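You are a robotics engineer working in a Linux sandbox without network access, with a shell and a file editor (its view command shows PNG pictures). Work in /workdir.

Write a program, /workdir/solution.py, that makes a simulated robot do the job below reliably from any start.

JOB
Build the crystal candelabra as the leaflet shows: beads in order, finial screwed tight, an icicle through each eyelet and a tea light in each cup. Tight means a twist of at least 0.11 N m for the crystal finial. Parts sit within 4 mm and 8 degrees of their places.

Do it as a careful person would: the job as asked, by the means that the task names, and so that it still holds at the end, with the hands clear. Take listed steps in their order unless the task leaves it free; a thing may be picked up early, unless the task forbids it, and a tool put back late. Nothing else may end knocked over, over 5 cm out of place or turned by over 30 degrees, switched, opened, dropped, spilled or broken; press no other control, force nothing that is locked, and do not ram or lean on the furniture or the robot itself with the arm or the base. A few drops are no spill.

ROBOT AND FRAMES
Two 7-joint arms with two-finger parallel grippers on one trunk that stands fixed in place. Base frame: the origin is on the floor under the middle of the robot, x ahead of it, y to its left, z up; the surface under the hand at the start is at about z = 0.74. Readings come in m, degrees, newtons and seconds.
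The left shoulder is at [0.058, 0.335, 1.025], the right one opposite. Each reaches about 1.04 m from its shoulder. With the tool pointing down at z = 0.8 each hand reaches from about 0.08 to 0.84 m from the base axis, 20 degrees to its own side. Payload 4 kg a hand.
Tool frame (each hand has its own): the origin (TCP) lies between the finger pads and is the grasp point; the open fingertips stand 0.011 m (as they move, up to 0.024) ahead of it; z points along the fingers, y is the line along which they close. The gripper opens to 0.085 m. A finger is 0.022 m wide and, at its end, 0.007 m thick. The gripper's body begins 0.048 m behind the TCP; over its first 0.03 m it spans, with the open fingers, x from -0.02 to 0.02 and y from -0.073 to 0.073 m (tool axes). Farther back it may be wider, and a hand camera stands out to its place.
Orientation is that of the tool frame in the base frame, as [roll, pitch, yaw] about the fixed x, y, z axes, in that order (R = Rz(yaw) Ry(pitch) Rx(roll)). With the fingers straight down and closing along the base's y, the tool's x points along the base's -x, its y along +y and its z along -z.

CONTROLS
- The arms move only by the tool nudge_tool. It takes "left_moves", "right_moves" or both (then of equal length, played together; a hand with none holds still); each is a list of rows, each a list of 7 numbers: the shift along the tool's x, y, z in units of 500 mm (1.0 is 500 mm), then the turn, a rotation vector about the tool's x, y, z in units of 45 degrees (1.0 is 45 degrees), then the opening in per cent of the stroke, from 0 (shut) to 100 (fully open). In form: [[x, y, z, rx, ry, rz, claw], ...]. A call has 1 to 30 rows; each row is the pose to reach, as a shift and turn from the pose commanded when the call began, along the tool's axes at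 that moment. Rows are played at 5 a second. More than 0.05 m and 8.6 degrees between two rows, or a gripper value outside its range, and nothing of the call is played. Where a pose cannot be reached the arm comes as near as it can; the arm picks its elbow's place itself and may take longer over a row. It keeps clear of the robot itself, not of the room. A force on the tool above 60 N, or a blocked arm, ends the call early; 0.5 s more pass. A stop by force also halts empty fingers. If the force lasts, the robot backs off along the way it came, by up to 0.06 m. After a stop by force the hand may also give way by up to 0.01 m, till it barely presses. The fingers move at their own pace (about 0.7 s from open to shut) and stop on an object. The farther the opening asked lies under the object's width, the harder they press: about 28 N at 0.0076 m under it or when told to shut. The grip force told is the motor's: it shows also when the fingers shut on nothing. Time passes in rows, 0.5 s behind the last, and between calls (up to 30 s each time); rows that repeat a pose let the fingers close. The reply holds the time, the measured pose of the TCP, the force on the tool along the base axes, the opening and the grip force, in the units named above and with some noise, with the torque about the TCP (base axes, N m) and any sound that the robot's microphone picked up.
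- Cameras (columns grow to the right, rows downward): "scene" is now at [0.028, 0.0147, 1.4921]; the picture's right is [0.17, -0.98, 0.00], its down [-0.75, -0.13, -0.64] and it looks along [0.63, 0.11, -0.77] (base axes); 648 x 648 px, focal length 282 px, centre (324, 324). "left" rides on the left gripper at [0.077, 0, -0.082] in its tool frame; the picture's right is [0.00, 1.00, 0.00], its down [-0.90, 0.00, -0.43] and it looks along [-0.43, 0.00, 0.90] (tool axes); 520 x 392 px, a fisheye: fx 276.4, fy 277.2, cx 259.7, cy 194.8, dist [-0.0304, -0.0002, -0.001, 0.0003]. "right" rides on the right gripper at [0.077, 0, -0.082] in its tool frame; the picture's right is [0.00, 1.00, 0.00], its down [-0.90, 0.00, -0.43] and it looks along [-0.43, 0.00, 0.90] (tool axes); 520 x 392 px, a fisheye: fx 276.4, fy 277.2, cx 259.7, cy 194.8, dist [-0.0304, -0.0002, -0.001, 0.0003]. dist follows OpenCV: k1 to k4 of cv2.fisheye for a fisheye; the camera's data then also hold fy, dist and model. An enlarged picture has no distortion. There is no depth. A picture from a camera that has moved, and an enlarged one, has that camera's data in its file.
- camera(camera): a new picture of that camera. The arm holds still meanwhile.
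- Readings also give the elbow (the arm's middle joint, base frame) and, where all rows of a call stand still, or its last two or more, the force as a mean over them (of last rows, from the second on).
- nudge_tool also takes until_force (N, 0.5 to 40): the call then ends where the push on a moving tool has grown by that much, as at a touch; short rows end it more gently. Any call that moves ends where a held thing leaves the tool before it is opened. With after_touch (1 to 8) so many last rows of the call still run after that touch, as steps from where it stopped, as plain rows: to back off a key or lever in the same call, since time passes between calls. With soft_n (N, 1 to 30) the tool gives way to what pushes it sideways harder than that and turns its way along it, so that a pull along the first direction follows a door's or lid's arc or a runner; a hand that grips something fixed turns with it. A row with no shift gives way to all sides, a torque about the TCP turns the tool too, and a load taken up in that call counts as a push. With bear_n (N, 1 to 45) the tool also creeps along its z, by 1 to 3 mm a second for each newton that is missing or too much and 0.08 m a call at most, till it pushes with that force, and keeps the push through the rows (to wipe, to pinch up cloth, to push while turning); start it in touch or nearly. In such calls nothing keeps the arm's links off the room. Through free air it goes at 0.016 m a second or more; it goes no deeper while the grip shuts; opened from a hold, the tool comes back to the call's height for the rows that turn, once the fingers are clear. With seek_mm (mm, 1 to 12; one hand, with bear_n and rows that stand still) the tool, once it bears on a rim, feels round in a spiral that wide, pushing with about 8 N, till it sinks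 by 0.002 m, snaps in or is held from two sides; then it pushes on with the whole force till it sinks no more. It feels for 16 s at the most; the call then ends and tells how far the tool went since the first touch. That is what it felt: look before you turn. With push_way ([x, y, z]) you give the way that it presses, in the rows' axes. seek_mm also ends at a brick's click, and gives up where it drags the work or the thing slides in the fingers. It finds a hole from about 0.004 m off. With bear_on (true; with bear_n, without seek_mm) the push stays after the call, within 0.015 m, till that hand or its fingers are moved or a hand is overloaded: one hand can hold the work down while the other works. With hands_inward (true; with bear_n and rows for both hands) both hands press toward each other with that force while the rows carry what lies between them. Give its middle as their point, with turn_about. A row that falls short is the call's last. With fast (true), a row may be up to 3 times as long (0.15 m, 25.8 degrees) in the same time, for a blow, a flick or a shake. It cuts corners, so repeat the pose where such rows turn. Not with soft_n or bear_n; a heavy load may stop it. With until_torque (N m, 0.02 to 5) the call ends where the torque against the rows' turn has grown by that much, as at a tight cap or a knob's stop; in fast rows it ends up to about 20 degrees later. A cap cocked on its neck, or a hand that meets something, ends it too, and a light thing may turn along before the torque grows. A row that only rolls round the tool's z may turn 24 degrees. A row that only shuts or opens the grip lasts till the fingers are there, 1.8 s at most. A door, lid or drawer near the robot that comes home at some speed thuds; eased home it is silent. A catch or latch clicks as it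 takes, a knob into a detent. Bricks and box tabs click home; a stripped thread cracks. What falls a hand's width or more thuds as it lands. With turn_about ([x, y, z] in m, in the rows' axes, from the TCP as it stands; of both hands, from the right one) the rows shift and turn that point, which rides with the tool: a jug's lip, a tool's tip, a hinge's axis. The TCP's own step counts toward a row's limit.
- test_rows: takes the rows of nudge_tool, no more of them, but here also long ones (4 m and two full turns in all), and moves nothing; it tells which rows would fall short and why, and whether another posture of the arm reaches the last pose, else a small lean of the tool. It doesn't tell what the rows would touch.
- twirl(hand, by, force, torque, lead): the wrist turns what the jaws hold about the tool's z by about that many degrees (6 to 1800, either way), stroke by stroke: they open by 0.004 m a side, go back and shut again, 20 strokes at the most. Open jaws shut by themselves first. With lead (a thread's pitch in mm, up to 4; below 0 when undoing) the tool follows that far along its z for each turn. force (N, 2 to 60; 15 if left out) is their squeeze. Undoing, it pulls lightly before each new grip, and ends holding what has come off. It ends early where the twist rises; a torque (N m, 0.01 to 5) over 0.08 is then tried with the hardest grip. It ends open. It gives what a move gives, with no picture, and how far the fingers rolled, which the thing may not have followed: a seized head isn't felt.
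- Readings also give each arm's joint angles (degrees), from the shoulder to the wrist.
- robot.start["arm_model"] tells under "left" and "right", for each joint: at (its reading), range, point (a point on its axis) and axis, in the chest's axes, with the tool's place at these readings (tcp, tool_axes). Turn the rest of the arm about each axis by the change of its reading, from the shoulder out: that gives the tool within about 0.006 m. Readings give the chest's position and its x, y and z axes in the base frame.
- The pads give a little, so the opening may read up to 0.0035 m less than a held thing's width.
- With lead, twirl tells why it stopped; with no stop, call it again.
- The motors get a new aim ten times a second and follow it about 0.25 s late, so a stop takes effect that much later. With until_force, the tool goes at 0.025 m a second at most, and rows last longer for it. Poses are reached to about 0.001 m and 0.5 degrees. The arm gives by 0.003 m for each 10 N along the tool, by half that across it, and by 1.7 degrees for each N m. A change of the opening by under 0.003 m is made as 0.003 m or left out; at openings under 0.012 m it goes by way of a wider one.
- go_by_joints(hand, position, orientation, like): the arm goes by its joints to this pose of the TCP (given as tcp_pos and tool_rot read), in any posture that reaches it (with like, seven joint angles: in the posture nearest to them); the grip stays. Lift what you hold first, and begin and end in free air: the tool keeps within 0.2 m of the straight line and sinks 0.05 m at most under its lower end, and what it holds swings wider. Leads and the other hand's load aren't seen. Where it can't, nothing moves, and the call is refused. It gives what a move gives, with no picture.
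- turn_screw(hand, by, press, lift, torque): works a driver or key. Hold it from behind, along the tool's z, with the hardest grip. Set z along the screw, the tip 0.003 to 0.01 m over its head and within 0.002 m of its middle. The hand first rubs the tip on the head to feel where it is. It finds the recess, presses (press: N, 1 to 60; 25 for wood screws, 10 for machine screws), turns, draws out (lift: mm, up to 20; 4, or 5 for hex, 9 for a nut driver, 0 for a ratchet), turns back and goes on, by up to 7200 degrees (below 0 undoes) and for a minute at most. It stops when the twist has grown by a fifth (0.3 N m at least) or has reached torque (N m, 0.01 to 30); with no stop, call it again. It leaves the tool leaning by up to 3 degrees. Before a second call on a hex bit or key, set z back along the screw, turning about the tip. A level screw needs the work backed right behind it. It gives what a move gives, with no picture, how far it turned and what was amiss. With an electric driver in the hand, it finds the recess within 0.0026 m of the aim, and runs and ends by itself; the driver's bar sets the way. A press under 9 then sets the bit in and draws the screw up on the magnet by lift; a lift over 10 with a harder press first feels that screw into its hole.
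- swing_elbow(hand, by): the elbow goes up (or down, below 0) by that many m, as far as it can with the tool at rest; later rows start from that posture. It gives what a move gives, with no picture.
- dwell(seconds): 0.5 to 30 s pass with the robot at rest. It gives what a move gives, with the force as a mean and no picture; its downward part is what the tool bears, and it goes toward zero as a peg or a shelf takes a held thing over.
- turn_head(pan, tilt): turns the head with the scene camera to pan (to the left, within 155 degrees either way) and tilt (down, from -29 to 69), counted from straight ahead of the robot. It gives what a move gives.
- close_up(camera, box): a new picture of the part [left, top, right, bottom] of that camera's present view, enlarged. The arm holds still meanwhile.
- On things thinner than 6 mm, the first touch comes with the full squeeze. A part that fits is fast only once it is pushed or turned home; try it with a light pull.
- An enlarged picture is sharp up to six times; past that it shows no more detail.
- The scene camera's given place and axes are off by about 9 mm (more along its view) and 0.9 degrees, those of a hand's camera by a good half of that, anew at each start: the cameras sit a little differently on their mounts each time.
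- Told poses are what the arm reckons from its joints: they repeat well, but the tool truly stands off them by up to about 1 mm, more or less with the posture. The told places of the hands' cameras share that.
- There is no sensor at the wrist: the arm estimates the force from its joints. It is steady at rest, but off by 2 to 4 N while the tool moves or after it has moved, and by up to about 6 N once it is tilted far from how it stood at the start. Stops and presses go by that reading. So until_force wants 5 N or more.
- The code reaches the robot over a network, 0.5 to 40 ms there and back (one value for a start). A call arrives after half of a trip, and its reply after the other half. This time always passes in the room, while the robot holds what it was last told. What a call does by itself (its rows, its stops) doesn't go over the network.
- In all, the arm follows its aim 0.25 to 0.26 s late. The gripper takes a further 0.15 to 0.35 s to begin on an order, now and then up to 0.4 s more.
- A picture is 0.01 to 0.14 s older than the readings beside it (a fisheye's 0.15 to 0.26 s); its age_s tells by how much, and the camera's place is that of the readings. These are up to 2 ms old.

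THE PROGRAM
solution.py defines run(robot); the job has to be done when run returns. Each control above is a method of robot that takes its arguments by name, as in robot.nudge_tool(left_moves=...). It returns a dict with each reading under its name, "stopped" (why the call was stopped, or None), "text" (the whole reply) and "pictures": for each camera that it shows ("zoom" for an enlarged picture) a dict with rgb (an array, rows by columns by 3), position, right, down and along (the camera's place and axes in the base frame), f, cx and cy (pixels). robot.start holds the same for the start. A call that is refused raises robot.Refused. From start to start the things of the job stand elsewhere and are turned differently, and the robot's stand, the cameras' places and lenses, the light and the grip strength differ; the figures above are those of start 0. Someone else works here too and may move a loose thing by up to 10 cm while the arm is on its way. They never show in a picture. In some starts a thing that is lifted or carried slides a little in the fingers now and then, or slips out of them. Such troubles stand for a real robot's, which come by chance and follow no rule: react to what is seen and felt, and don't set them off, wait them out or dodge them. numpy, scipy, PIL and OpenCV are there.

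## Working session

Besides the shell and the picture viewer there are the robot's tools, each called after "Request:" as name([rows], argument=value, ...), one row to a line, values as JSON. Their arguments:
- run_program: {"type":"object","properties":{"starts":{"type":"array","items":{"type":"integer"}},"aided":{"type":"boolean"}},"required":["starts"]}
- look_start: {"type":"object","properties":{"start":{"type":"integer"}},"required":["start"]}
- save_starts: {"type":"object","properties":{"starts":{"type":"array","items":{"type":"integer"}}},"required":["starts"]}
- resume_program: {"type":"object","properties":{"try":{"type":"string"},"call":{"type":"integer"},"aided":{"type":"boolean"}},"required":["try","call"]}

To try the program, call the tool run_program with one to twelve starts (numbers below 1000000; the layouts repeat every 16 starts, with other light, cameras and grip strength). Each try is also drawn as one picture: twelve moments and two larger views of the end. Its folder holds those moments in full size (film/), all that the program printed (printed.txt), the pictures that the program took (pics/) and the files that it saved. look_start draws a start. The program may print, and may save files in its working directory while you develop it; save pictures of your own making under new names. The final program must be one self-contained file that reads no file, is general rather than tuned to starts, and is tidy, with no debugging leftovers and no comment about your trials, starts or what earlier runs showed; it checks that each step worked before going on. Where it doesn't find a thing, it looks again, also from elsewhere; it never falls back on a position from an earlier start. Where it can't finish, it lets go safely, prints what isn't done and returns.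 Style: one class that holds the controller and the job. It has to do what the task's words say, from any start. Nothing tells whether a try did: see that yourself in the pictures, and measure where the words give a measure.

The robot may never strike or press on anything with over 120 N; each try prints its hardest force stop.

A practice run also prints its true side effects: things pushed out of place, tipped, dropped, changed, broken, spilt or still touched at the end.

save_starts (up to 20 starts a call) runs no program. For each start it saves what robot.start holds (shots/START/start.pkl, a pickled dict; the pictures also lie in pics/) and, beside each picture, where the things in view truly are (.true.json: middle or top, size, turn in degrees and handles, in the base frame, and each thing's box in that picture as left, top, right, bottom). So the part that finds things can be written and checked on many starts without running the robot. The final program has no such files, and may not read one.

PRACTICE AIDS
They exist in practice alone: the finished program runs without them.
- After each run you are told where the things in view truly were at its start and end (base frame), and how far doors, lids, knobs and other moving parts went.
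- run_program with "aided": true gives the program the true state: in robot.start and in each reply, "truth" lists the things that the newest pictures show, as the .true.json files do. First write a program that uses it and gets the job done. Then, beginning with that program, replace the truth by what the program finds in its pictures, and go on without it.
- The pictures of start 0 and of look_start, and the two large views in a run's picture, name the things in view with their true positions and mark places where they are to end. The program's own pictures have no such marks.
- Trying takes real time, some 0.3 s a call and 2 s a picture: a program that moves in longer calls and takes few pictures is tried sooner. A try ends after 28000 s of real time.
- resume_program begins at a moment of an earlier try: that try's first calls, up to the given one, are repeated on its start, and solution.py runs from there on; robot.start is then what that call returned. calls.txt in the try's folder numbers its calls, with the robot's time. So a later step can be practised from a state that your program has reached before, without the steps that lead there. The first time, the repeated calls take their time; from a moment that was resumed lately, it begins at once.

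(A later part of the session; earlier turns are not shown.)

Request:
run_program(starts=[50,51,55,60,62,63])

```text
start 50: the program ran to its end; ended at 1480 s after 1133 calls; force stops 0; side effects: none; picture: runs/023_start50/film.png
truly, at the start (base frame, m): candelabra base middle [0.621, -0.029, 0.84], turned -77.0 degrees; silver stem foot middle [0.79, -0.217, 0.761], turned 38.0 degrees; teal crystal bead middle [0.539, -0.069, 0.762], turned -78.0 degrees; rhinestone spacer middle [0.774, -0.084, 0.753], turned -57.0 degrees; clear crystal ball middle [0.778, -0.3, 0.767], turned -77.0 degrees; rhinestone spacer middle [0.667, -0.332, 0.753], turned 14.0 degrees; candelabra crown middle [0.596, 0.227, 0.757], turned -77.0 degrees; teal crystal bead middle [0.543, -0.437, 0.762], turned 160.0 degrees; crystal peg cup middle [0.553, -0.329, 0.765], turned 13.0 degrees; gold tea light middle [0.383, 0.147, 0.765], turned -6.0 degrees; teal icicle middle [0.567, 0.074, 0.787], turned -77.0 degrees; crystal peg cup middle [0.777, -0.379, 0.765], turned -175.0 degrees; gold tea light middle [0.423, 0.313, 0.767], turned 109.0 degrees; teal icicle middle [0.608, 0.084, 0.787], turned -77.0 degrees; crystal peg cup middle [0.482, -0.115, 0.765], turned 122.0 degrees; gold tea light middle [0.416, 0.063, 0.767], turned 114.0 degrees
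truly, at the end (base frame, m): candelabra base middle [0.62, -0.029, 0.84], turned -77.0 degrees; silver stem foot middle [0.621, -0.029, 0.774], turned 79.0 degrees; teal crystal bead middle [0.62, -0.029, 0.905], turned -83.0 degrees; rhinestone spacer middle [0.619, -0.029, 0.868], turned -49.0 degrees; clear crystal ball middle [0.62, -0.029, 0.844], turned -31.0 degrees; rhinestone spacer middle [0.62, -0.028, 0.82], turned 41.0 degrees; candelabra crown middle [0.62, -0.029, 0.882], turned -78.0 degrees; teal crystal bead middle [0.62, -0.028, 0.801], turned -138.0 degrees; crystal peg cup middle [0.544, -0.046, 0.893], turned 44.0 degrees; gold tea light middle [0.637, -0.104, 0.92], turned 95.0 degrees; teal icicle middle [0.578, -0.094, 0.865], turned -105.0 degrees; crystal peg cup middle [0.637, -0.105, 0.893], turned -99.0 degrees; gold tea light middle [0.545, -0.046, 0.92], turned 89.0 degrees; teal icicle middle [0.686, -0.07, 0.865], turned -150.0 degrees; crystal peg cup middle [0.696, -0.012, 0.893], turned -151.0 degrees; gold tea light middle [0.697, -0.012, 0.92], turned -3.0 degrees
built 20 calls 1133

start 51: the program ran to its end; ended at 1434 s after 1099 calls; force stops 0; side effects: none; picture: runs/023_start51/film.png
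truly, at the start (base frame, m): candelabra base middle [0.635, 0.001, 0.84], turned 84.0 degrees; silver stem foot middle [0.701, -0.116, 0.761], turned -91.0 degrees; teal crystal bead middle [0.477, 0.116, 0.762], turned -155.0 degrees; rhinestone spacer middle [0.729, 0.024, 0.753], turned -76.0 degrees; clear crystal ball middle [0.731, -0.181, 0.767], turned 150.0 degrees; rhinestone spacer middle [0.691, -0.273, 0.753], turned 169.0 degrees; candelabra crown middle [0.651, 0.395, 0.757], turned 87.0 degrees; teal crystal bead middle [0.455, -0.091, 0.762], turned -9.0 degrees; crystal peg cup middle [0.477, 0.028, 0.762], turned 20.0 degrees; gold tea light middle [0.423, 0.278, 0.764], turned -101.0 degrees; teal icicle middle [0.587, 0.204, 0.787], turned -91.0 degrees; crystal peg cup middle [0.622, -0.179, 0.765], turned -72.0 degrees; gold tea light middle [0.426, 0.467, 0.764], turned 116.0 degrees; teal icicle middle [0.629, 0.203, 0.787], turned -91.0 degrees; crystal peg cup middle [0.446, -0.212, 0.765], turned -27.0 degrees; gold tea light middle [0.522, 0.189, 0.767], turned 66.0 degrees
truly, at the end (base frame, m): candelabra base middle [0.637, 0.003, 0.84], turned 80.0 degrees; silver stem foot middle [0.638, 0.004, 0.774], turned -107.0 degrees; teal crystal bead middle [0.637, 0.003, 0.801], turned -176.0 degrees; rhinestone spacer middle [0.637, 0.003, 0.868], turned -87.0 degrees; clear crystal ball middle [0.637, 0.003, 0.844], turned 157.0 degrees; rhinestone spacer middle [0.637, 0.003, 0.82], turned 163.0 degrees; candelabra crown middle [0.637, 0.003, 0.882], turned 79.0 degrees; teal crystal bead middle [0.637, 0.003, 0.905], turned 91.0 degrees; crystal peg cup middle [0.622, -0.073, 0.893], turned -29.0 degrees; gold tea light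 middle [0.561, 0.017, 0.92], turned -30.0 degrees; teal icicle middle [0.574, -0.04, 0.865], turned -111.0 degrees; crystal peg cup middle [0.714, -0.011, 0.893], turned 53.0 degrees; gold tea light middle [0.622, -0.072, 0.92], turned 56.0 degrees; teal icicle middle [0.681, -0.062, 0.865], turned -157.0 degrees; crystal peg cup middle [0.561, 0.018, 0.893], turned 22.0 degrees; gold tea light middle [0.714, -0.011, 0.92], turned 54.0 degrees
built 20 calls 1099

start 55: the program ran to its end; ended at 1413 s after 1074 calls; force stops 0; side effects: none; picture: runs/023_start55/film.png
truly, at the start (base frame, m): candelabra base middle [0.533, -0.032, 0.84], turned -100.0 degrees; silver stem foot middle [0.601, -0.199, 0.761], turned 57.0 degrees; teal crystal bead middle [0.485, -0.181, 0.762], turned 74.0 degrees; rhinestone spacer middle [0.621, -0.067, 0.753], turned -25.0 degrees; clear crystal ball middle [0.705, -0.292, 0.759], turned 105.0 degrees; rhinestone spacer middle [0.315, -0.265, 0.753], turned 82.0 degrees; candelabra crown middle [0.633, 0.297, 0.757], turned 88.0 degrees; teal crystal bead middle [0.31, -0.37, 0.762], turned 92.0 degrees; crystal peg cup middle [0.406, -0.042, 0.765], turned -14.0 degrees; gold tea light middle [0.438, 0.388, 0.763], turned -138.0 degrees; teal icicle middle [0.524, 0.084, 0.787], turned -100.0 degrees; crystal peg cup middle [0.48, -0.406, 0.765], turned -114.0 degrees; gold tea light middle [0.462, 0.292, 0.767], turned -22.0 degrees; teal icicle middle [0.565, 0.077, 0.787], turned -100.0 degrees; crystal peg cup middle [0.343, -0.04, 0.757], turned -93.0 degrees; gold tea light middle [0.366, 0.134, 0.764], turned -78.0 degrees
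truly, at the end (base frame, m): candelabra base middle [0.533, -0.032, 0.84], turned -100.0 degrees; silver stem foot middle [0.533, -0.033, 0.774], turned 67.0 degrees; teal crystal bead middle [0.532, -0.032, 0.801], turned 79.0 degrees; rhinestone spacer middle [0.532, -0.032, 0.82], turned -12.0 degrees; clear crystal ball middle [0.533, -0.032, 0.844], turned 135.0 degrees; rhinestone spacer middle [0.533, -0.032, 0.868], turned 169.0 degrees; candelabra crown middle [0.533, -0.032, 0.882], turned 80.0 degrees; teal crystal bead middle [0.533, -0.032, 0.905], turned -136.0 degrees; crystal peg cup middle [0.519, -0.109, 0.893], turned -54.0 degrees; gold tea light middle [0.547, 0.044, 0.92], turned 156.0 degrees; teal icicle middle [0.577, -0.097, 0.865], turned -117.0 degrees; crystal peg cup middle [0.547, 0.044, 0.893], turned -60.0 degrees; gold tea light middle [0.456, -0.018, 0.92], turned -55.0 degrees; teal icicle middle [0.468, -0.077, 0.865], turned -112.0 degrees; crystal peg cup middle [0.456, -0.018, 0.893], turned -123.0 degrees; gold tea light middle [0.52, -0.109, 0.92], turned 9.0 degrees
built 20 calls 1074

start 60: the program ran to its end; ended at 1317 s after 952 calls; force stops 0; side effects: none; picture: runs/023_start60/film.png
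truly, at the start (base frame, m): candelabra base middle [0.6, -0.011, 0.84], turned -99.0 degrees; silver stem foot middle [0.726, -0.045, 0.761], turned 58.0 degrees; teal crystal bead middle [0.576, -0.107, 0.762], turned -13.0 degrees; rhinestone spacer middle [0.718, -0.108, 0.753], turned -94.0 degrees; clear crystal ball middle [0.68, -0.303, 0.767], turned -129.0 degrees; rhinestone spacer middle [0.596, -0.213, 0.753], turned -136.0 degrees; candelabra crown middle [0.723, 0.3, 0.757], turned 88.0 degrees; teal crystal bead middle [0.412, -0.225, 0.762], turned 166.0 degrees; crystal peg cup middle [0.475, -0.016, 0.765], turned 147.0 degrees; gold tea light middle [0.616, 0.169, 0.767], turned -89.0 degrees; teal icicle middle [0.59, 0.105, 0.787], turned -99.0 degrees; crystal peg cup middle [0.398, -0.105, 0.757], turned -6.0 degrees; gold tea light middle [0.452, 0.278, 0.765], turned -142.0 degrees; teal icicle middle [0.631, 0.098, 0.787], turned -99.0 degrees; crystal peg cup middle [0.588, -0.401, 0.757], turned -11.0 degrees; gold tea light middle [0.473, 0.194, 0.767], turned -176.0 degrees
truly, at the end (base frame, m): candelabra base middle [0.6, -0.012, 0.84], turned -99.0 degrees; silver stem foot middle [0.6, -0.012, 0.774], turned 86.0 degrees; teal crystal bead middle [0.6, -0.012, 0.801], turned 8.0 degrees; rhinestone spacer middle [0.6, -0.011, 0.868], turned -92.0 degrees; clear crystal ball middle [0.599, -0.011, 0.844], turned -101.0 degrees; rhinestone spacer middle [0.6, -0.012, 0.82], turned -126.0 degrees; candelabra crown middle [0.6, -0.011, 0.882], turned 80.0 degrees; teal crystal bead middle [0.6, -0.011, 0.905], turned -75.0 degrees; crystal peg cup middle [0.614, 0.066, 0.893], turned 164.0 degrees; gold tea light middle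 [0.615, 0.066, 0.92], turned -101.0 degrees; teal icicle middle [0.664, 0.034, 0.865], turned -118.0 degrees; crystal peg cup middle [0.678, -0.024, 0.893], turned 103.0 degrees; gold tea light middle [0.588, -0.088, 0.92], turned -52.0 degrees; teal icicle middle [0.537, -0.056, 0.865], turned -109.0 degrees; crystal peg cup middle [0.524, 0.002, 0.893], turned 29.0 degrees; gold tea light middle [0.678, -0.024, 0.92], turned 115.0 degrees
built 20 calls 952

start 62: the program ran to its end; ended at 1576 s after 1303 calls; force stops 0; side effects: none; picture: runs/023_start62/film.png
truly, at the start (base frame, m): candelabra base middle [0.523, 0.026, 0.84], turned -97.0 degrees; silver stem foot middle [0.632, 0.036, 0.761], turned -15.0 degrees; teal crystal bead middle [0.539, -0.073, 0.762], turned -81.0 degrees; rhinestone spacer middle [0.653, -0.113, 0.75], turned -91.0 degrees; clear crystal ball middle [0.679, -0.269, 0.759], turned -122.0 degrees; rhinestone spacer middle [0.545, -0.365, 0.751], turned 97.0 degrees; candelabra crown middle [0.566, 0.343, 0.757], turned 85.0 degrees; teal crystal bead middle [0.337, -0.215, 0.762], turned -35.0 degrees; crystal peg cup middle [0.359, 0.079, 0.765], turned -97.0 degrees; gold tea light middle [0.407, 0.366, 0.767], turned -114.0 degrees; teal icicle middle [0.51, 0.142, 0.787], turned -97.0 degrees; crystal peg cup middle [0.452, -0.093, 0.765], turned 161.0 degrees; gold tea light middle [0.348, 0.164, 0.765], turned 125.0 degrees; teal icicle middle [0.551, 0.136, 0.787], turned -97.0 degrees; crystal peg cup middle [0.492, -0.231, 0.765], turned -136.0 degrees; gold tea light middle [0.453, 0.495, 0.759], turned -105.0 degrees
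truly, at the end (base frame, m): candelabra base middle [0.524, 0.028, 0.84], turned -101.0 degrees; silver stem foot middle [0.524, 0.027, 0.774], turned 8.0 degrees; teal crystal bead middle [0.524, 0.027, 0.801], turned -74.0 degrees; rhinestone spacer middle [0.524, 0.028, 0.82], turned 19.0 degrees; clear crystal ball middle [0.524, 0.028, 0.844], turned -90.0 degrees; candelabra crown middle [0.524, 0.028, 0.882], turned 79.0 degrees; teal crystal bead middle [0.524, 0.028, 0.905], turned -91.0 degrees; crystal peg cup middle [0.509, -0.049, 0.893], turned 99.0 degrees; gold tea light middle [0.449, 0.043, 0.92], turned -142.0 degrees; teal icicle middle [0.459, -0.015, 0.865], turned -146.0 degrees; crystal peg cup middle [0.448, 0.043, 0.893], turned -163.0 degrees; gold tea light middle [0.509, -0.049, 0.92], turned -154.0 degrees; teal icicle middle [0.568, -0.038, 0.865], turned -98.0 degrees; crystal peg cup middle [0.539, 0.104, 0.893], turned -103.0 degrees; gold tea light middle [0.54, 0.105, 0.92], turned -137.0 degrees; teal icicle middle [0.48, 0.092, 0.865], turned -132.0 degrees
built 20 calls 1303

start 63: the program ran to its end; ended at 1334 s after 964 calls; force stops 0; side effects: none; picture: runs/023_start63/film.png
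truly, at the start (base frame, m): candelabra base middle [0.575, -0.054, 0.84], turned -98.0 degrees; silver stem foot middle [0.677, -0.129, 0.761], turned -49.0 degrees; teal crystal bead middle [0.367, -0.269, 0.762], turned -106.0 degrees; rhinestone spacer middle [0.721, -0.055, 0.751], turned -4.0 degrees; clear crystal ball middle [0.66, -0.379, 0.767], turned 126.0 degrees; rhinestone spacer middle [0.366, -0.346, 0.753], turned -148.0 degrees; candelabra crown middle [0.683, 0.176, 0.757], turned -96.0 degrees; teal crystal bead middle [0.647, -0.444, 0.762], turned 132.0 degrees; crystal peg cup middle [0.453, -0.454, 0.754], turned -64.0 degrees; gold tea light middle [0.418, 0.189, 0.765], turned 22.0 degrees; teal icicle middle [0.563, 0.062, 0.787], turned -98.0 degrees; crystal peg cup middle [0.376, -0.383, 0.765], turned 18.0 degrees; gold tea light middle [0.523, 0.165, 0.767], turned -6.0 degrees; teal icicle middle [0.605, 0.056, 0.787], turned -98.0 degrees; crystal peg cup middle [0.502, -0.313, 0.765], turned -79.0 degrees; gold tea light middle [0.519, 0.275, 0.767], turned -52.0 degrees
truly, at the end (base frame, m): candelabra base middle [0.574, -0.054, 0.84], turned -98.0 degrees; silver stem foot middle [0.575, -0.054, 0.774], turned -41.0 degrees; teal crystal bead middle [0.575, -0.055, 0.905], turned -2.0 degrees; rhinestone spacer middle [0.574, -0.054, 0.82], turned -62.0 degrees; clear crystal ball middle [0.574, -0.054, 0.844], turned 160.0 degrees; rhinestone spacer middle [0.574, -0.055, 0.868], turned -111.0 degrees; candelabra crown middle [0.574, -0.054, 0.882], turned -99.0 degrees; teal crystal bead middle [0.574, -0.054, 0.801], turned 178.0 degrees; crystal peg cup middle [0.562, -0.131, 0.893], turned 108.0 degrees; gold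 tea light middle [0.562, -0.131, 0.92], turned 104.0 degrees; teal icicle middle [0.637, -0.008, 0.865], turned -105.0 degrees; crystal peg cup middle [0.497, -0.041, 0.893], turned 107.0 degrees; gold tea light middle [0.587, 0.024, 0.92], turned -13.0 degrees; teal icicle middle [0.511, -0.099, 0.865], turned -110.0 degrees; crystal peg cup middle [0.651, -0.067, 0.893], turned -62.0 degrees; gold tea light middle [0.498, -0.041, 0.92], turned -78.0 degrees
built 20 calls 964
```

```bash
cd /workdir && python dev/sm.py 023 | cut -c1-170 | head -90
```

```text
== 023_start50
4 ball | [205 233s] T: the ball slipped out
8 finial | [419 496s] fit check_grip finial 0.77 n125 d[0.3 1.2 0.4] w[ 0.7 -5. -0.7]
9 icicle | [624 875s] fit find_seat crown 0.71 n245 d[ 0.6 1.5 -4.1] w[-0. 0. 0.]
13 cup | [720 1028s] HEARD thud
13 cup | [720 1028s] T: the cup slipped out
13 cup | [828 1096s] fit in_place cup 0.12 n663 d[ 0.5 -0.9 -1.3] w[-0.2 2.5 0. ]
inspect | [1132 1472s] fit in_place icicle 0.58 n185 d[ 0.3 3.1 -1.3] w[ 3.1 0.6 -0.5]
inspect | [1133 1480s] PRINT The candelabra is built.
  twist 0.25 [(2185, 0.04), (2200, 0.15), (2215, 0.24), (2225, 0.37)]
== 023_start51
1 foot | [126 96s] fit take foot 0.00 n0 d[0. 0. 0.] w[0. 0. 0.]
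1 foot | [142 121s]  lower left 29.9 off [-0.1 -0.1] [1.5, -0.5, -1.4]
8 finial | [380 487s] T: the finial slipped out
20 light | [941 1302s] take light [0.426 0.466 0.764] tilt 19 aside left -24 1.9
inspect | [1099 1434s] PRINT The candelabra is built.
  twist 0.2 [(2160, 0.09), (2175, 0.14), (2190, 0.43), (2200, 0.41)]
== 023_start55
6 crown | [277 336s]  lower left 5.2 off [ 0.1 -0.4] [0.3, -1.6, 2.0]
6 crown | [284 342s] fit check_grip crown 0.65 n1041 d[0.6 0.1 4.1] w[ 0.1 0.5 -0.1]
8 finial | [335 422s] T: the finial slipped out
8 finial | [468 542s] fit take finial 0.43 n126 d[ 0.1 0. -0. ] w[-0. 0. -0.3]
12 icicle | [757 1050s]  lower left 2.1 off [0.3 0.3] [-2.6, -2.4, 6.3]
15 cup | [824 1143s] fit measure cup 0.68 n685 d[ 0.1 1.1 -8.4] w[-0.4 -0.1 0.1]
20 light | [949 1321s] fit measure light 0.71 n450 d[ -1.8 -0.2 -10.1] w[-1.4 0.7 3.8]
inspect | [1074 1413s] PRINT The candelabra is built.
  twist 0.04 [(2160, 0.05), (2175, 0.15), (2190, 0.34), (2200, 0.4)]
== 023_start60
6 crown | [277 330s] fit find_seat base 0.65 n221 d[-0.6 0.8 3.7] w[ 0. -0. -0.]
7 bead | [306 374s] fit find_seat base 0.63 n197 d[ 0.5 -1.1 -4.1] w[ 0. 0. -0.]
8 finial | [321 395s]  took None
8 finial | [345 434s]  took None
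8 finial | [361 456s] fit check_grip finial 0.75 n125 d[ 0.3 0.9 -0.3] w[ 0.1 -6.4 -0.1]
9 icicle | [554 803s] fit take icicle 0.32 n11 d[0.1 0.2 0. ] w[-0. 0. 0.]
15 cup | [713 1054s] fit find_seat crown 0.59 n318 d[-0.2 -1.8 -3.7] w[-0. -0. 0.]
18 light | [793 1173s] fit find_seat cup 0.76 n701 d[-0.4 3.1 3.9] w[-0. 0. 0.]
19 light | [817 1204s] fit find_seat cup 0.77 n696 d[-0.7 2.5 4.1] w[-0. 0. -0.]
inspect | [952 1317s] PRINT The candelabra is built.
  twist 0.09 [(2160, 0.07), (2175, 0.22), (2185, 0.2), (2200, 0.35)]
== 023_start62
5 spacer | [241 269s] fit measure spacer 0.38 n420 d[ 0.8 0.5 -1.9] w[ 0.9 -1.6 -0.4]
6 crown | [276 325s] HEARD thud
6 crown | [276 325s] T: the crown slipped out
6 crown | [380 391s] fit in_place crown 0.06 n2807 d[1.4 2.8 1.1] w[-4.6 -0.7 -0.9]
8 finial | [461 522s] fit take finial 0.44 n125 d[-1.8 2.2 0. ] w[ 0. 0. -0.9]
10 icicle | [695 940s]  lower left 2.3 off [0.6 0. ] [-0.2, 1.5, 1.9]
11 icicle | [719 977s]  lower left 2.9 off [-0.3 -0.6] [-0.9, -1.9, 2.7]
12 icicle | [740 1011s] fit find_seat crown 0.69 n251 d[3. 2.1 1.4] w[ 0. -0. 0.]
15 cup | [811 1114s] fit take cup 0.03 n364 d[-0.4 -1.8 0. ] w[ 0. -0. 0.]
15 cup | [811 1114s] T: the cup is not where it was
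17 light | [983 1290s] HEARD thud
17 light | [983 1290s] T: the light slipped out
17 light | [1101 1370s] fit in_place light 0.32 n427 d[ 0.6 -1.1 1.4] w[-6.8 -8.2 -0.3]
18 light | [1129 1413s] fit measure light 0.64 n423 d[ 0.2 0.4 -3.6] w[-0.1 -0.5 0.7]
inspect | [1302 1571s] fit in_place icicle 0.46 n222 d[ 0.8 0. -3.9] w[-0.8 1.7 0.7]
inspect | [1302 1571s] fit in_place icicle 0.61 n137 d[-0.5 0.5 -3.9] w[ 0.5 -0.1 0.2]
inspect | [1303 1576s] PRINT The candelabra is built.
  twist 0.1 [(2160, 0.15), (2175, 0.13), (2190, 0.22), (2200, 0.4)]
== 023_start63
12 icicle | [649 958s] fit check_grip icicle 0.42 n28 d[0.1 0.1 0. ] w[ 0. -0.3 0. ]
16 cup | [741 1097s] fit measure cup 0.42 n813 d[ 0.6 -0.4 0.4] w[ 0.3 -0.4 0.3]
inspect | [964 1334s] PRINT The candelabra is built.
  twist 0.09 [(2175, 0.08), (2190, 0.14), (2205, 0.25), (2215, 0.32)]
```

View /workdir/runs/023_start62/film.png

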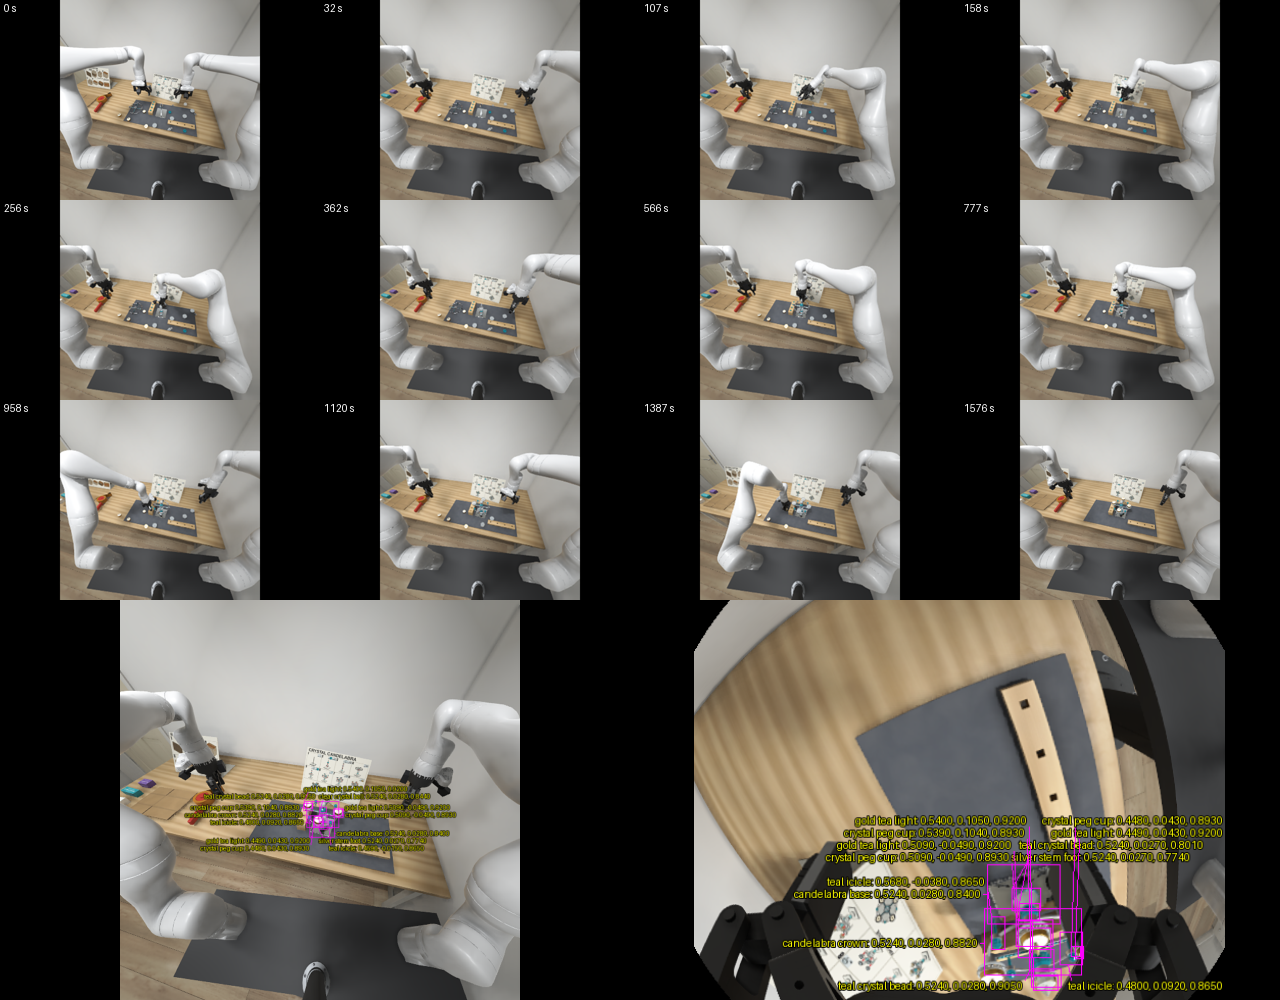

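```bash
cd /workdir && cat src/e_control.py
```

```text
# --------------------------------------------------------------------------- job

# Along the mat: the wall and the places where the hands wait.  An elbow nears the wall by ELBOW_PACE a row at most.
WALL, BERTHS, ELBOW_PACE = -0.54, {"left": 0.44, "right": -0.34}, 0.029
# Survey stations: the camera's place on the mat (away from the robot, toward the hand's
# own side), the way it faces (degrees toward that side) and the tool's lean.
STATIONS = [(-0.10, 0.20, 50, 12), (-0.03, -0.04, 90, 0), (-0.03, 0.13, 90, 0), (-0.03, 0.28, 90, 5),
            (0.11, 0.28, 180, -8), (0.11, 0.08, 200, -12), (-0.03, 0.22, 270, 10)]
ELSEWHERE = [(0, 0, 0, 0), (-0.06, 0.05, 25, 0), (0.05, 0.03, -25, 0)]


def leaflet_steps():
    """The leaflet's order: each part's place on an earlier part, and the height over it at which they first meet."""
    stem = [("foot", 13), ("bead", 39), ("spacer", 67), ("ball", 77), ("spacer", 115), ("crown", 125), ("bead", 143),
            ("finial", 171)]
    rows = ([(kind, BASE, (0, 0, z), 183 - z) for kind, z in stem]
            + [("icicle", CROWN, (*at, -40), 48) for at in EYELETS]
            + [("cup", CROWN, (*at, 2), 13) for at in SOCKETS])
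    rows += [("light", number, (0, 0, 25), 10) for number, row in enumerate(rows, 1) if row[0] == "cup"]
    return [SimpleNamespace(number=number, kind=kind, host=host, T=pose(np.array(at) * MM), entry=entry * MM)
            for number, (kind, host, at, entry) in enumerate(rows, 1)]


BASE, CROWN, FINIAL = 0, 6, 8
STEPS = leaflet_steps()
# The finial's thread: its length and pitch, the twist (N m) at which it is taken as tight,
# and how far the hand pushes down on it so that the base does not turn along.
THREAD, LEAD, TWIST, PRESS = 6 * MM, MM, 0.2, 3 * MM
# A part that stops within SEATED of its seat is in; a plan that costs over AWKWARD is worth a change of grip.
SEATED, AWKWARD = 4.5 * MM, 7
PATIENCE = 16


class Candelabra:
    """The controller of the two arms and the job that it does with them."""

    def __init__(self, robot):
        self.robot = robot
        self.state = dict(robot.start)
        self.lens = dict(robot.start["pictures"])
        self.opening = {hand: STROKE for hand in SIDE}
        self.mount = {}
        self.parked = set()
        self.held = None
        self.mat = None
        self.scenery, self.built, self.loose, self.refuted = [], {}, [], []
        self.surveys = 0
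        self.offered = {}
        self.tried, self.failures = [], Counter()
        self.screwed, self.tight, self.inspected = 0, False, False

    # ---- controls

    def call(self, name, **arguments):
        reply = getattr(self.robot, name)(**arguments)
        self.state.update(reply)
        return reply

    def tool(self, hand):
        R = Rotation.from_euler("xyz", self.state[hand + "_tool_rot"], degrees=True).as_matrix()
        return pose(self.state[hand + "_tcp_pos"], R)

    def width(self, hand):
        return round(float(np.clip(self.state[hand + "_grip_width"], 0, STROKE)), 3)

    def still_held(self):
        hand = self.held.hand
        return self.state[hand + "_gripper_force"] > 6 and self.width(hand) > self.held.width - 4.5 * MM

    def play(self, hand, poses, **options):
        """Runs the hand through poses; tells why it stopped early, if it did."""
        while poses:
            origin, rows = inverse(self.tool(hand)), []
            for T in poses[:28]:
                row = origin @ T
                rows.append([*(row[:3, 3] / 0.5).tolist(), *(np.degrees(turn_vector(row[:3, :3])) / 45).tolist(),
                             100 * self.opening[hand] / STROKE])
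            stopped = self.call("nudge_tool", **{hand + "_moves": rows}, **options)["stopped"]
            if self.held is not None and not self.still_held():
                raise Trouble(f"the {self.held.kind} slipped out", 1)
            if stopped:
                return stopped
            poses = poses[28:]
            if poses and not self.is_at(hand, T, 8 * MM, 1.4):
                return "fell short"
        return None

    def is_at(self, hand, T, distance, degrees):
        off = inverse(T) @ self.tool(hand)
        return np.linalg.norm(off[:3, 3]) < distance and np.degrees(np.linalg.norm(turn_vector(off[:3, :3]))) < degrees

    def move(self, hand, goal, row=0.02, **options):
        """A straight move that has to arrive."""
        stopped = self.play(hand, glide(self.tool(hand), goal, row) + [goal] * 2, **options)
        if stopped or not self.is_at(hand, goal, 4 * MM, 2):
            raise Trouble(f"the {hand} hand did not arrive ({stopped})")

    def roll(self, hand, degrees, push):
        """Pushes the hand on along its fingers and then rolls it about them."""
        turns = [0, *np.linspace(0, degrees, max(3, abs(degrees) // 15) + 1), degrees]
        rows = [[0, 0, push / 0.5, 0, 0, float(part) / 45, 100 * self.opening[hand] / STROKE] for part in turns]
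        if stopped := self.call("nudge_tool", **{hand + "_moves": rows})["stopped"]:
            raise Trouble(f"the {hand} hand did not turn ({stopped})")

    def set_opening(self, hand, width):
        self.opening[hand] = float(np.clip(width, 0, STROKE))
        self.play(hand, [self.tool(hand)] * 3)

    # ---- room to move

    def parts(self):
        return list(self.built.values())

    def things(self):
        return self.scenery + self.parts() + self.loose

    def wall_gap(self, points):
        return apply(inverse(self.mat), points)[..., 1] - WALL

    def berth(self, hand):
        return np.array([shoulder(hand)[0] + 0.42, apply(self.mat, [0, BERTHS[hand], 0])[1], 1.05])

    def obstacles(self, hand, things=None):
        """Points on the things and round the berth of the other hand."""
        other = self.berth(OTHER[hand])
        return np.vstack([cloud_of(self.things() if things is None else things),
                          box_surface(other - [0.11, 0.11, 0.03], other + [0.11, 0.11, 0.4], 0.025)], dtype=np.float32)

    def body(self, hand):
        """The hand with what it holds, as boxes in the tool frame."""
        boxes = hand_boxes(max(self.width(hand), round(self.opening[hand], 3)))
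        if self.held is None or self.held.hand != hand:
            return boxes
        cloud = apply(self.held.grip, shape(self.held.kind).cloud)
        slices = np.array_split(cloud[np.argsort(cloud[:, 0])], 8)
        return np.concatenate([boxes, [[points.min(0) - [MM, 0, 0], points.max(0) + [MM, 0, 0]] for points in slices]])

    def room(self, T, boxes, cloud, enough=0.04):
        """The least gap between boxes on the tool and the things, the table or the wall."""
        corners = apply(T, box_corners(boxes))
        floor = (corners[:, 2] - floor_under(corners, self.mat)).min()
        return min(floor, self.wall_gap(corners).min() - 0.01, gap_to(T, boxes, cloud, enough))

    def wrist_follows(self, hand, path):
        """Whether the last joint stays in its range along a path from where the hand is."""
        joint = np.unwrap(posture(hand, np.array([self.tool(hand), *path])).joints[6], period=360)
        joint += 360 * round((self.state[hand + "_joint angles"][6] - joint[0]) / 360)
        return abs(joint[-1]) < 168 and np.abs(joint).max() < max(172, abs(joint[0]) + 12)

    def raised(self, hand, T, height):
        """A pose above T, drawn to or from the shoulder as far as the arm needs."""
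        above = shifted(T, UP * max(0.0, height - T[2, 3]))
        inward = unit((shoulder(hand) - T[:3, 3]) * [1, 1, 0])
        options = np.array([shifted(above, inward * d) for d in either_way(0.2, 0.01)])
        return options[np.argmax(np.minimum(ease(hand, options), min(1.0, ease(hand, T))))]

    def route(self, hand, goal, margin=0.02):
        """The lowest clear path to a pose that the arm can follow."""
        start, boxes, cloud = self.tool(hand), self.body(hand), self.obstacles(hand)
        ends = [(T[:3, 3], self.room(T, boxes, cloud)) for T in (start, goal)]
        limit = min(0.0, ease(hand, start), ease(hand, goal)) - 3
        shortest = wrap(tilt_and_yaw(goal[:3, :3])[1] - tilt_and_yaw(start[:3, :3])[1])
        best, backs = (-0.7 * margin, None), [(0, 0), (0.07, 0.07), (0, 0.07), (0.07, 0)]
        for back, height, level in product(backs, [0, *np.arange(0.84, 1.13, 0.04)], (False, True)):
            if 0 < height < min(start[2, 3], goal[2, 3]):
                continue
            outer = [T @ pose(-UP * by) for T, by in zip((start, goal), back)]
            tops = [pose(T[:3, 3], tool_turn(tilt_and_yaw(T[:3, :3])[1])) if level else T for T in outer]
            corners = [start, outer[0], *(self.raised(hand, T, height) for T in tops), outer[1], goal]
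            for wind in (shortest, shortest - 360 * np.sign(shortest)):
                legs = [(a, b, wind if i == 2 else None) for i, (a, b) in enumerate(zip(corners, corners[1:]))
                        if i == 2 or not np.allclose(a, b)]
                fine = [T for a, b, w in legs for T in glide(a, b, 0.012, w)]
                if ease(hand, np.array(fine)).min() < limit or not self.wrist_follows(hand, fine):
                    continue
                spare = 0.0
                for T in fine:
                    needed = min(margin, *(gap - MM + 0.1 * np.linalg.norm(T[:3, 3] - p) for p, gap in ends))
                    room = self.room(T, boxes, cloud, margin)
                    spare = min(spare, room - needed)
                    if spare <= best[0] or room < min(needed - MM, 0.3 * needed):
                        break
                else:
                    best = (spare, [T for a, b, w in legs for T in [*glide(a, b, 0.035, w), b]])
                    if spare > -2 * MM:
                        return best[1]
        if best[1] is None:
            raise Trouble(f"no clear way for the {hand} hand")
        return best[1]

    def travel(self, hand, goal):
        """Takes the hand to a pose round everything that is known, and lets it settle."""
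        try:
            path = self.route(hand, goal)
        except Trouble:
            self.park(hand)
            path = self.route(hand, goal)
        self.parked.discard(hand)
        self.go_along(hand, path)

    def go_along(self, hand, path):
        """Runs a path in pieces between which the elbow is kept off the wall."""
        path = path + path[-1:] * 2
        while path:
            self.mind_elbow(hand)
            count = int(np.clip((self.wall_gap(self.state[hand + "_elbow"]) - 0.04) / ELBOW_PACE, 3, 24))
            count += 3 * (len(path) <= count + 3)
            part, path = path[:count], path[count:]
            stopped = self.play(hand, part)
            if stopped or not self.is_at(hand, part[-1], 8 * MM, 3):
                raise Trouble(f"the {hand} hand did not arrive ({stopped})")

    def mind_elbow(self, hand):
        """In free air, brings a strayed elbow back up and away from the wall."""
        T, elbow = self.tool(hand), np.array(self.state[hand + "_elbow"])
        wanted = posture(hand, T)
        strayed = (np.linalg.norm(elbow - wanted.elbow) > 0.08
                   or self.wall_gap(elbow) < min(0.11, self.wall_gap(wanted.elbow) - 0.025))
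        if (strayed and wanted.ahead > 0.02 and abs(wanted.joints[6] - self.state[hand + "_joint angles"][6]) < 60
                and abs(wanted.joints[6]) < 170 and self.room(T, self.body(hand), self.obstacles(hand)) > 0.035):
            with suppress(self.robot.Refused):
                self.call("go_by_joints", hand=hand, position=self.state[hand + "_tcp_pos"],
                          orientation=self.state[hand + "_tool_rot"], like=[float(joint) for joint in wanted.joints])
        if self.wall_gap(self.state[hand + "_elbow"]) < min(0.1, self.wall_gap(wanted.elbow) - 0.07):
            self.call("swing_elbow", hand=hand, by=0.2)

    def park(self, hand):
        """Takes a hand out of the other's way."""
        if hand not in self.parked:
            options = np.array([pose(self.berth(hand), tool_turn(azimuth)) for azimuth in range(0, 360, 15)])
            joint = np.clip(self.state[hand + "_joint angles"][6], -110, 110)
            goal = options[np.argmin(np.abs(posture(hand, options).joints[6] - joint))]
            self.go_along(hand, self.route(hand, goal))
            self.parked.add(hand)

    # ---- cameras

    def view_of(self, camera, picture):
        return SimpleNamespace(rgb=picture["rgb"], f=picture["f"], centre=np.array([picture["cx"], picture["cy"]]) - 0.5,
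                               T=told_pose(picture) @ self.mount.get(camera, np.eye(4)), blurred={}, held=[],
                               hands=[(self.tool(hand), self.width(hand)) for hand in SIDE])

    def zoom(self, camera, box):
        reply = self.call("close_up", camera=camera, box=[int(round(side)) for side in box])
        return self.view_of(camera, reply["pictures"]["zoom"])

    def eye(self, hand, T):
        return T @ CAMERA @ self.mount.get(hand, np.eye(4))

    def look(self, hand, point, radius):
        """An enlarged picture of the space within radius of a point."""
        local = apply(inverse(self.eye(hand, self.tool(hand))), point)
        centre = fisheye_pixels(self.lens[hand], local)
        half = np.clip(self.lens[hand]["f"] * radius / np.linalg.norm(local), 44, 180)
        centre = np.clip(centre, half, np.array(self.lens[hand]["rgb"].shape[1::-1]) - half)
        return self.zoom(hand, [*(centre - half), *(centre + half)])

    def in_hand(self, T):
        return [] if self.held is None else [thing(self.held.kind, T @ self.held.grip)]

    def look_twice(self, hand, T, point, radius, hiders):
        """Pictures of a level ring round a point from the two best places near T."""
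        probes = np.array([point + radius * about_z(yaw)[:, 0] for yaw in range(0, 360, 30)])
        boxes, cloud, places = self.body(hand), self.obstacles(hand), []
        needed = min(0.012, self.room(T, boxes, cloud) - 2 * MM)
        for shift in product(either_way(0.054, 0.018), either_way(0.054, 0.018), (0, 0.025)):
            V = shifted(T, shift)
            eye = self.eye(hand, V)
            pixels = fisheye_pixels(self.lens[hand], apply(inverse(eye), probes))
            seen = ((pixels > 25) & (pixels < np.array(self.lens[hand]["rgb"].shape[1::-1]) - 25)).all(1)
            seen &= ~behind_hands(probes, eye[:3, 3], [(V, self.width(hand))], 3 * MM)
            seen &= ~behind_things(probes, eye[:3, 3], hiders + self.in_hand(V))
            if ease(hand, V) > -1:
                places.append((seen.mean() - 2 * np.linalg.norm(shift), V, eye[:3, 3] - point))
        chosen = []
        for _ in range(2):
            places.sort(key=lambda place: -place[0] - sum(min(angle(place[2], way), 16) / 25 for *_, way in chosen))
            chosen += islice((place for place in places if self.room(place[1], boxes, cloud) > needed), 1)
        views = []
        for _, V, _ in chosen[::-1]:
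            self.travel(hand, V)
            views.append(self.look(hand, point, radius + 0.022))
        return views

    # ---- survey

    def find_mat(self):
        for pan, tilt in [(None, None), (0, 55), (20, 55), (-20, 55), (0, 40)]:
            if pan is not None:
                self.call("turn_head", pan=pan, tilt=tilt)
            self.mat = mat_in(self.view_of("scene", self.call("camera", camera="scene")["pictures"]["scene"]))
            if self.mat is not None:
                return
        raise Trouble("the mat was not found")

    def station(self, hand, away, aside, azimuth, lean):
        """A tool pose that holds the camera high over a place of the mat, or as near as is easy."""
        side, cloud = SIDE[hand], self.obstacles(hand)
        for change, inward in product(either_way(30, 15), either_way(0.24, 0.02)):
            R = tool_turn(heading(self.mat) + side * azimuth + change, lean)
            T = pose(apply(self.mat, [away - inward, side * aside, 0.39]) - R @ CAMERA[:3, 3], R)
            if (ease(hand, T) > 2 and abs(posture(hand, T).joints[6]) < 145
                    and self.room(T, self.body(hand), cloud) > 0.03):
                return T
        return None

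    def scan(self, hand):
        """Pictures of the table from the hand's stations; the first scan also calibrates its camera."""
        self.park(OTHER[hand])
        self.opening[hand] = STROKE
        views, wide, spots = [], [], np.zeros((0, 3))
        for place in np.add(STATIONS, ELSEWHERE[self.surveys % len(ELSEWHERE)]):
            T = self.station(hand, *place)
            if T is None:
                continue
            self.travel(hand, T)
            if hand not in self.mount:
                wide.append(self.call("camera", camera=hand)["pictures"][hand])
            eye = self.eye(hand, T)
            for column, row in product((140, 260, 380), (65, 185)):
                ray = eye[:3, :3] @ fisheye_rays(self.lens[hand], np.array([[column, row]]))[0]
                spot = apply(inverse(self.mat), eye[:3, 3] + ray * (MAT_TOP - eye[2, 3]) / ray[2])
                if -0.24 < spot[0] < 0.42 and -0.68 < spot[1] < 0.68:
                    views.append(self.zoom(hand, [column - 65, row - 65, column + 65, row + 65]))
        if wide:
            mount, spots = mounting_error(wide)
            if len(spots) < 100:
                raise Trouble(f"the {hand} camera could not be calibrated")
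            self.mount[hand] = mount
            for view in views:
                view.T = view.T @ mount
        return views, spots

    def scan_all(self):
        """Both hands' pictures of the table, and the spots in space that calibrating their cameras gave."""
        if self.mat is None:
            self.find_mat()
        views, spots = zip(*(self.scan(hand) for hand in sorted(SIDE, key=self.parked.__contains__)))
        self.surveys += 1
        return sum(views, []), np.vstack(spots)

    def make_out(self, views, spots):
        """Finds everything on the table anew; a part that was lost near its place may have fallen into it."""
        self.mat = fit(thing("mat", self.mat), views, (), 12 * MM, 1.5 * MM,
                       leeway([0.02, 0.02, 1e-5], [0.001, 0.001, 5])).T
        leaflet = [item for item in self.scenery if item.kind == "leaflet"] or leaflet_in(spots, self.mat, views)
        layers = edge_layers(views, self.mat)
        racks = {item.kind: item for item in search(views, layers, self.mat, RACKS, leaflet, self.scenery)}
        self.scenery = leaflet + list(racks.values())
        bases = [stood_up(guess).T for guess in guesses(layers, self.mat, "base", 0)[:4]]
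        known = self.built.setdefault(BASE, thing("base", self.mat))
        self.find_candelabra([known.T, *bases], views)
        if len(racks) < len(RACKS):
            raise Trouble("not found: " + ", ".join(RACKS.keys() - racks))
        for step in self.steps_left():
            if step.number in self.offered and step.host in self.built:
                self.confirm(step)
        wanted = Counter(step.kind for step in self.steps_left())
        earlier, self.loose = self.loose, icicles_in(racks["icicle rack"], views)
        wanted["icicle"] = max(0, wanted["icicle"] - len(self.loose))
        self.loose += search(views, layers, self.mat, wanted, self.things(), earlier, self.refuted)

    def find_candelabra(self, bases, views):
        """Fits the base from the best of some poses, and then the crown, which has a little play on the rod."""
        self.refit(BASE, [pose([*T[:2, 3], MAT_TOP], T[:3, :3]) for T in bases], views)
        if CROWN in self.built:
            self.refit(CROWN, [self.built[CROWN].T @ pose(R=about_z(yaw)) for yaw in (0, -5, 5)], views)

    def refit(self, number, poses, views):
        part, fits = self.built[number], []
        before = part.T
        for T in poses:
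            self.follow(number, squared(T, before))
            fits.append(fit(part, best_views(views, part, 5), without(self.parts(), part), 3 * MM, 0.6 * MM, UPRIGHT))
        best = max(fits, key=lambda found: found.score)
        self.follow(number, best.T if best.score > 0.35 else before)
        if best.score <= 0.35:
            raise Trouble(f"the {part.kind} was not found")

    def follow(self, number, T):
        """Notes that a built part, with all that it carries, is at T."""
        change, carried = T @ inverse(self.built[number].T), {number}
        for step in STEPS:
            if step.host in carried:
                carried.add(step.number)
        for other in carried & self.built.keys():
            self.built[other].T = change @ self.built[other].T

    def steps_left(self):
        return [step for step in STEPS if step.number not in self.built]

    def missing(self):
        """How many of each kind are still needed and were not found."""
        return Counter(step.kind for step in self.steps_left()) - Counter(item.kind for item in self.loose)
```

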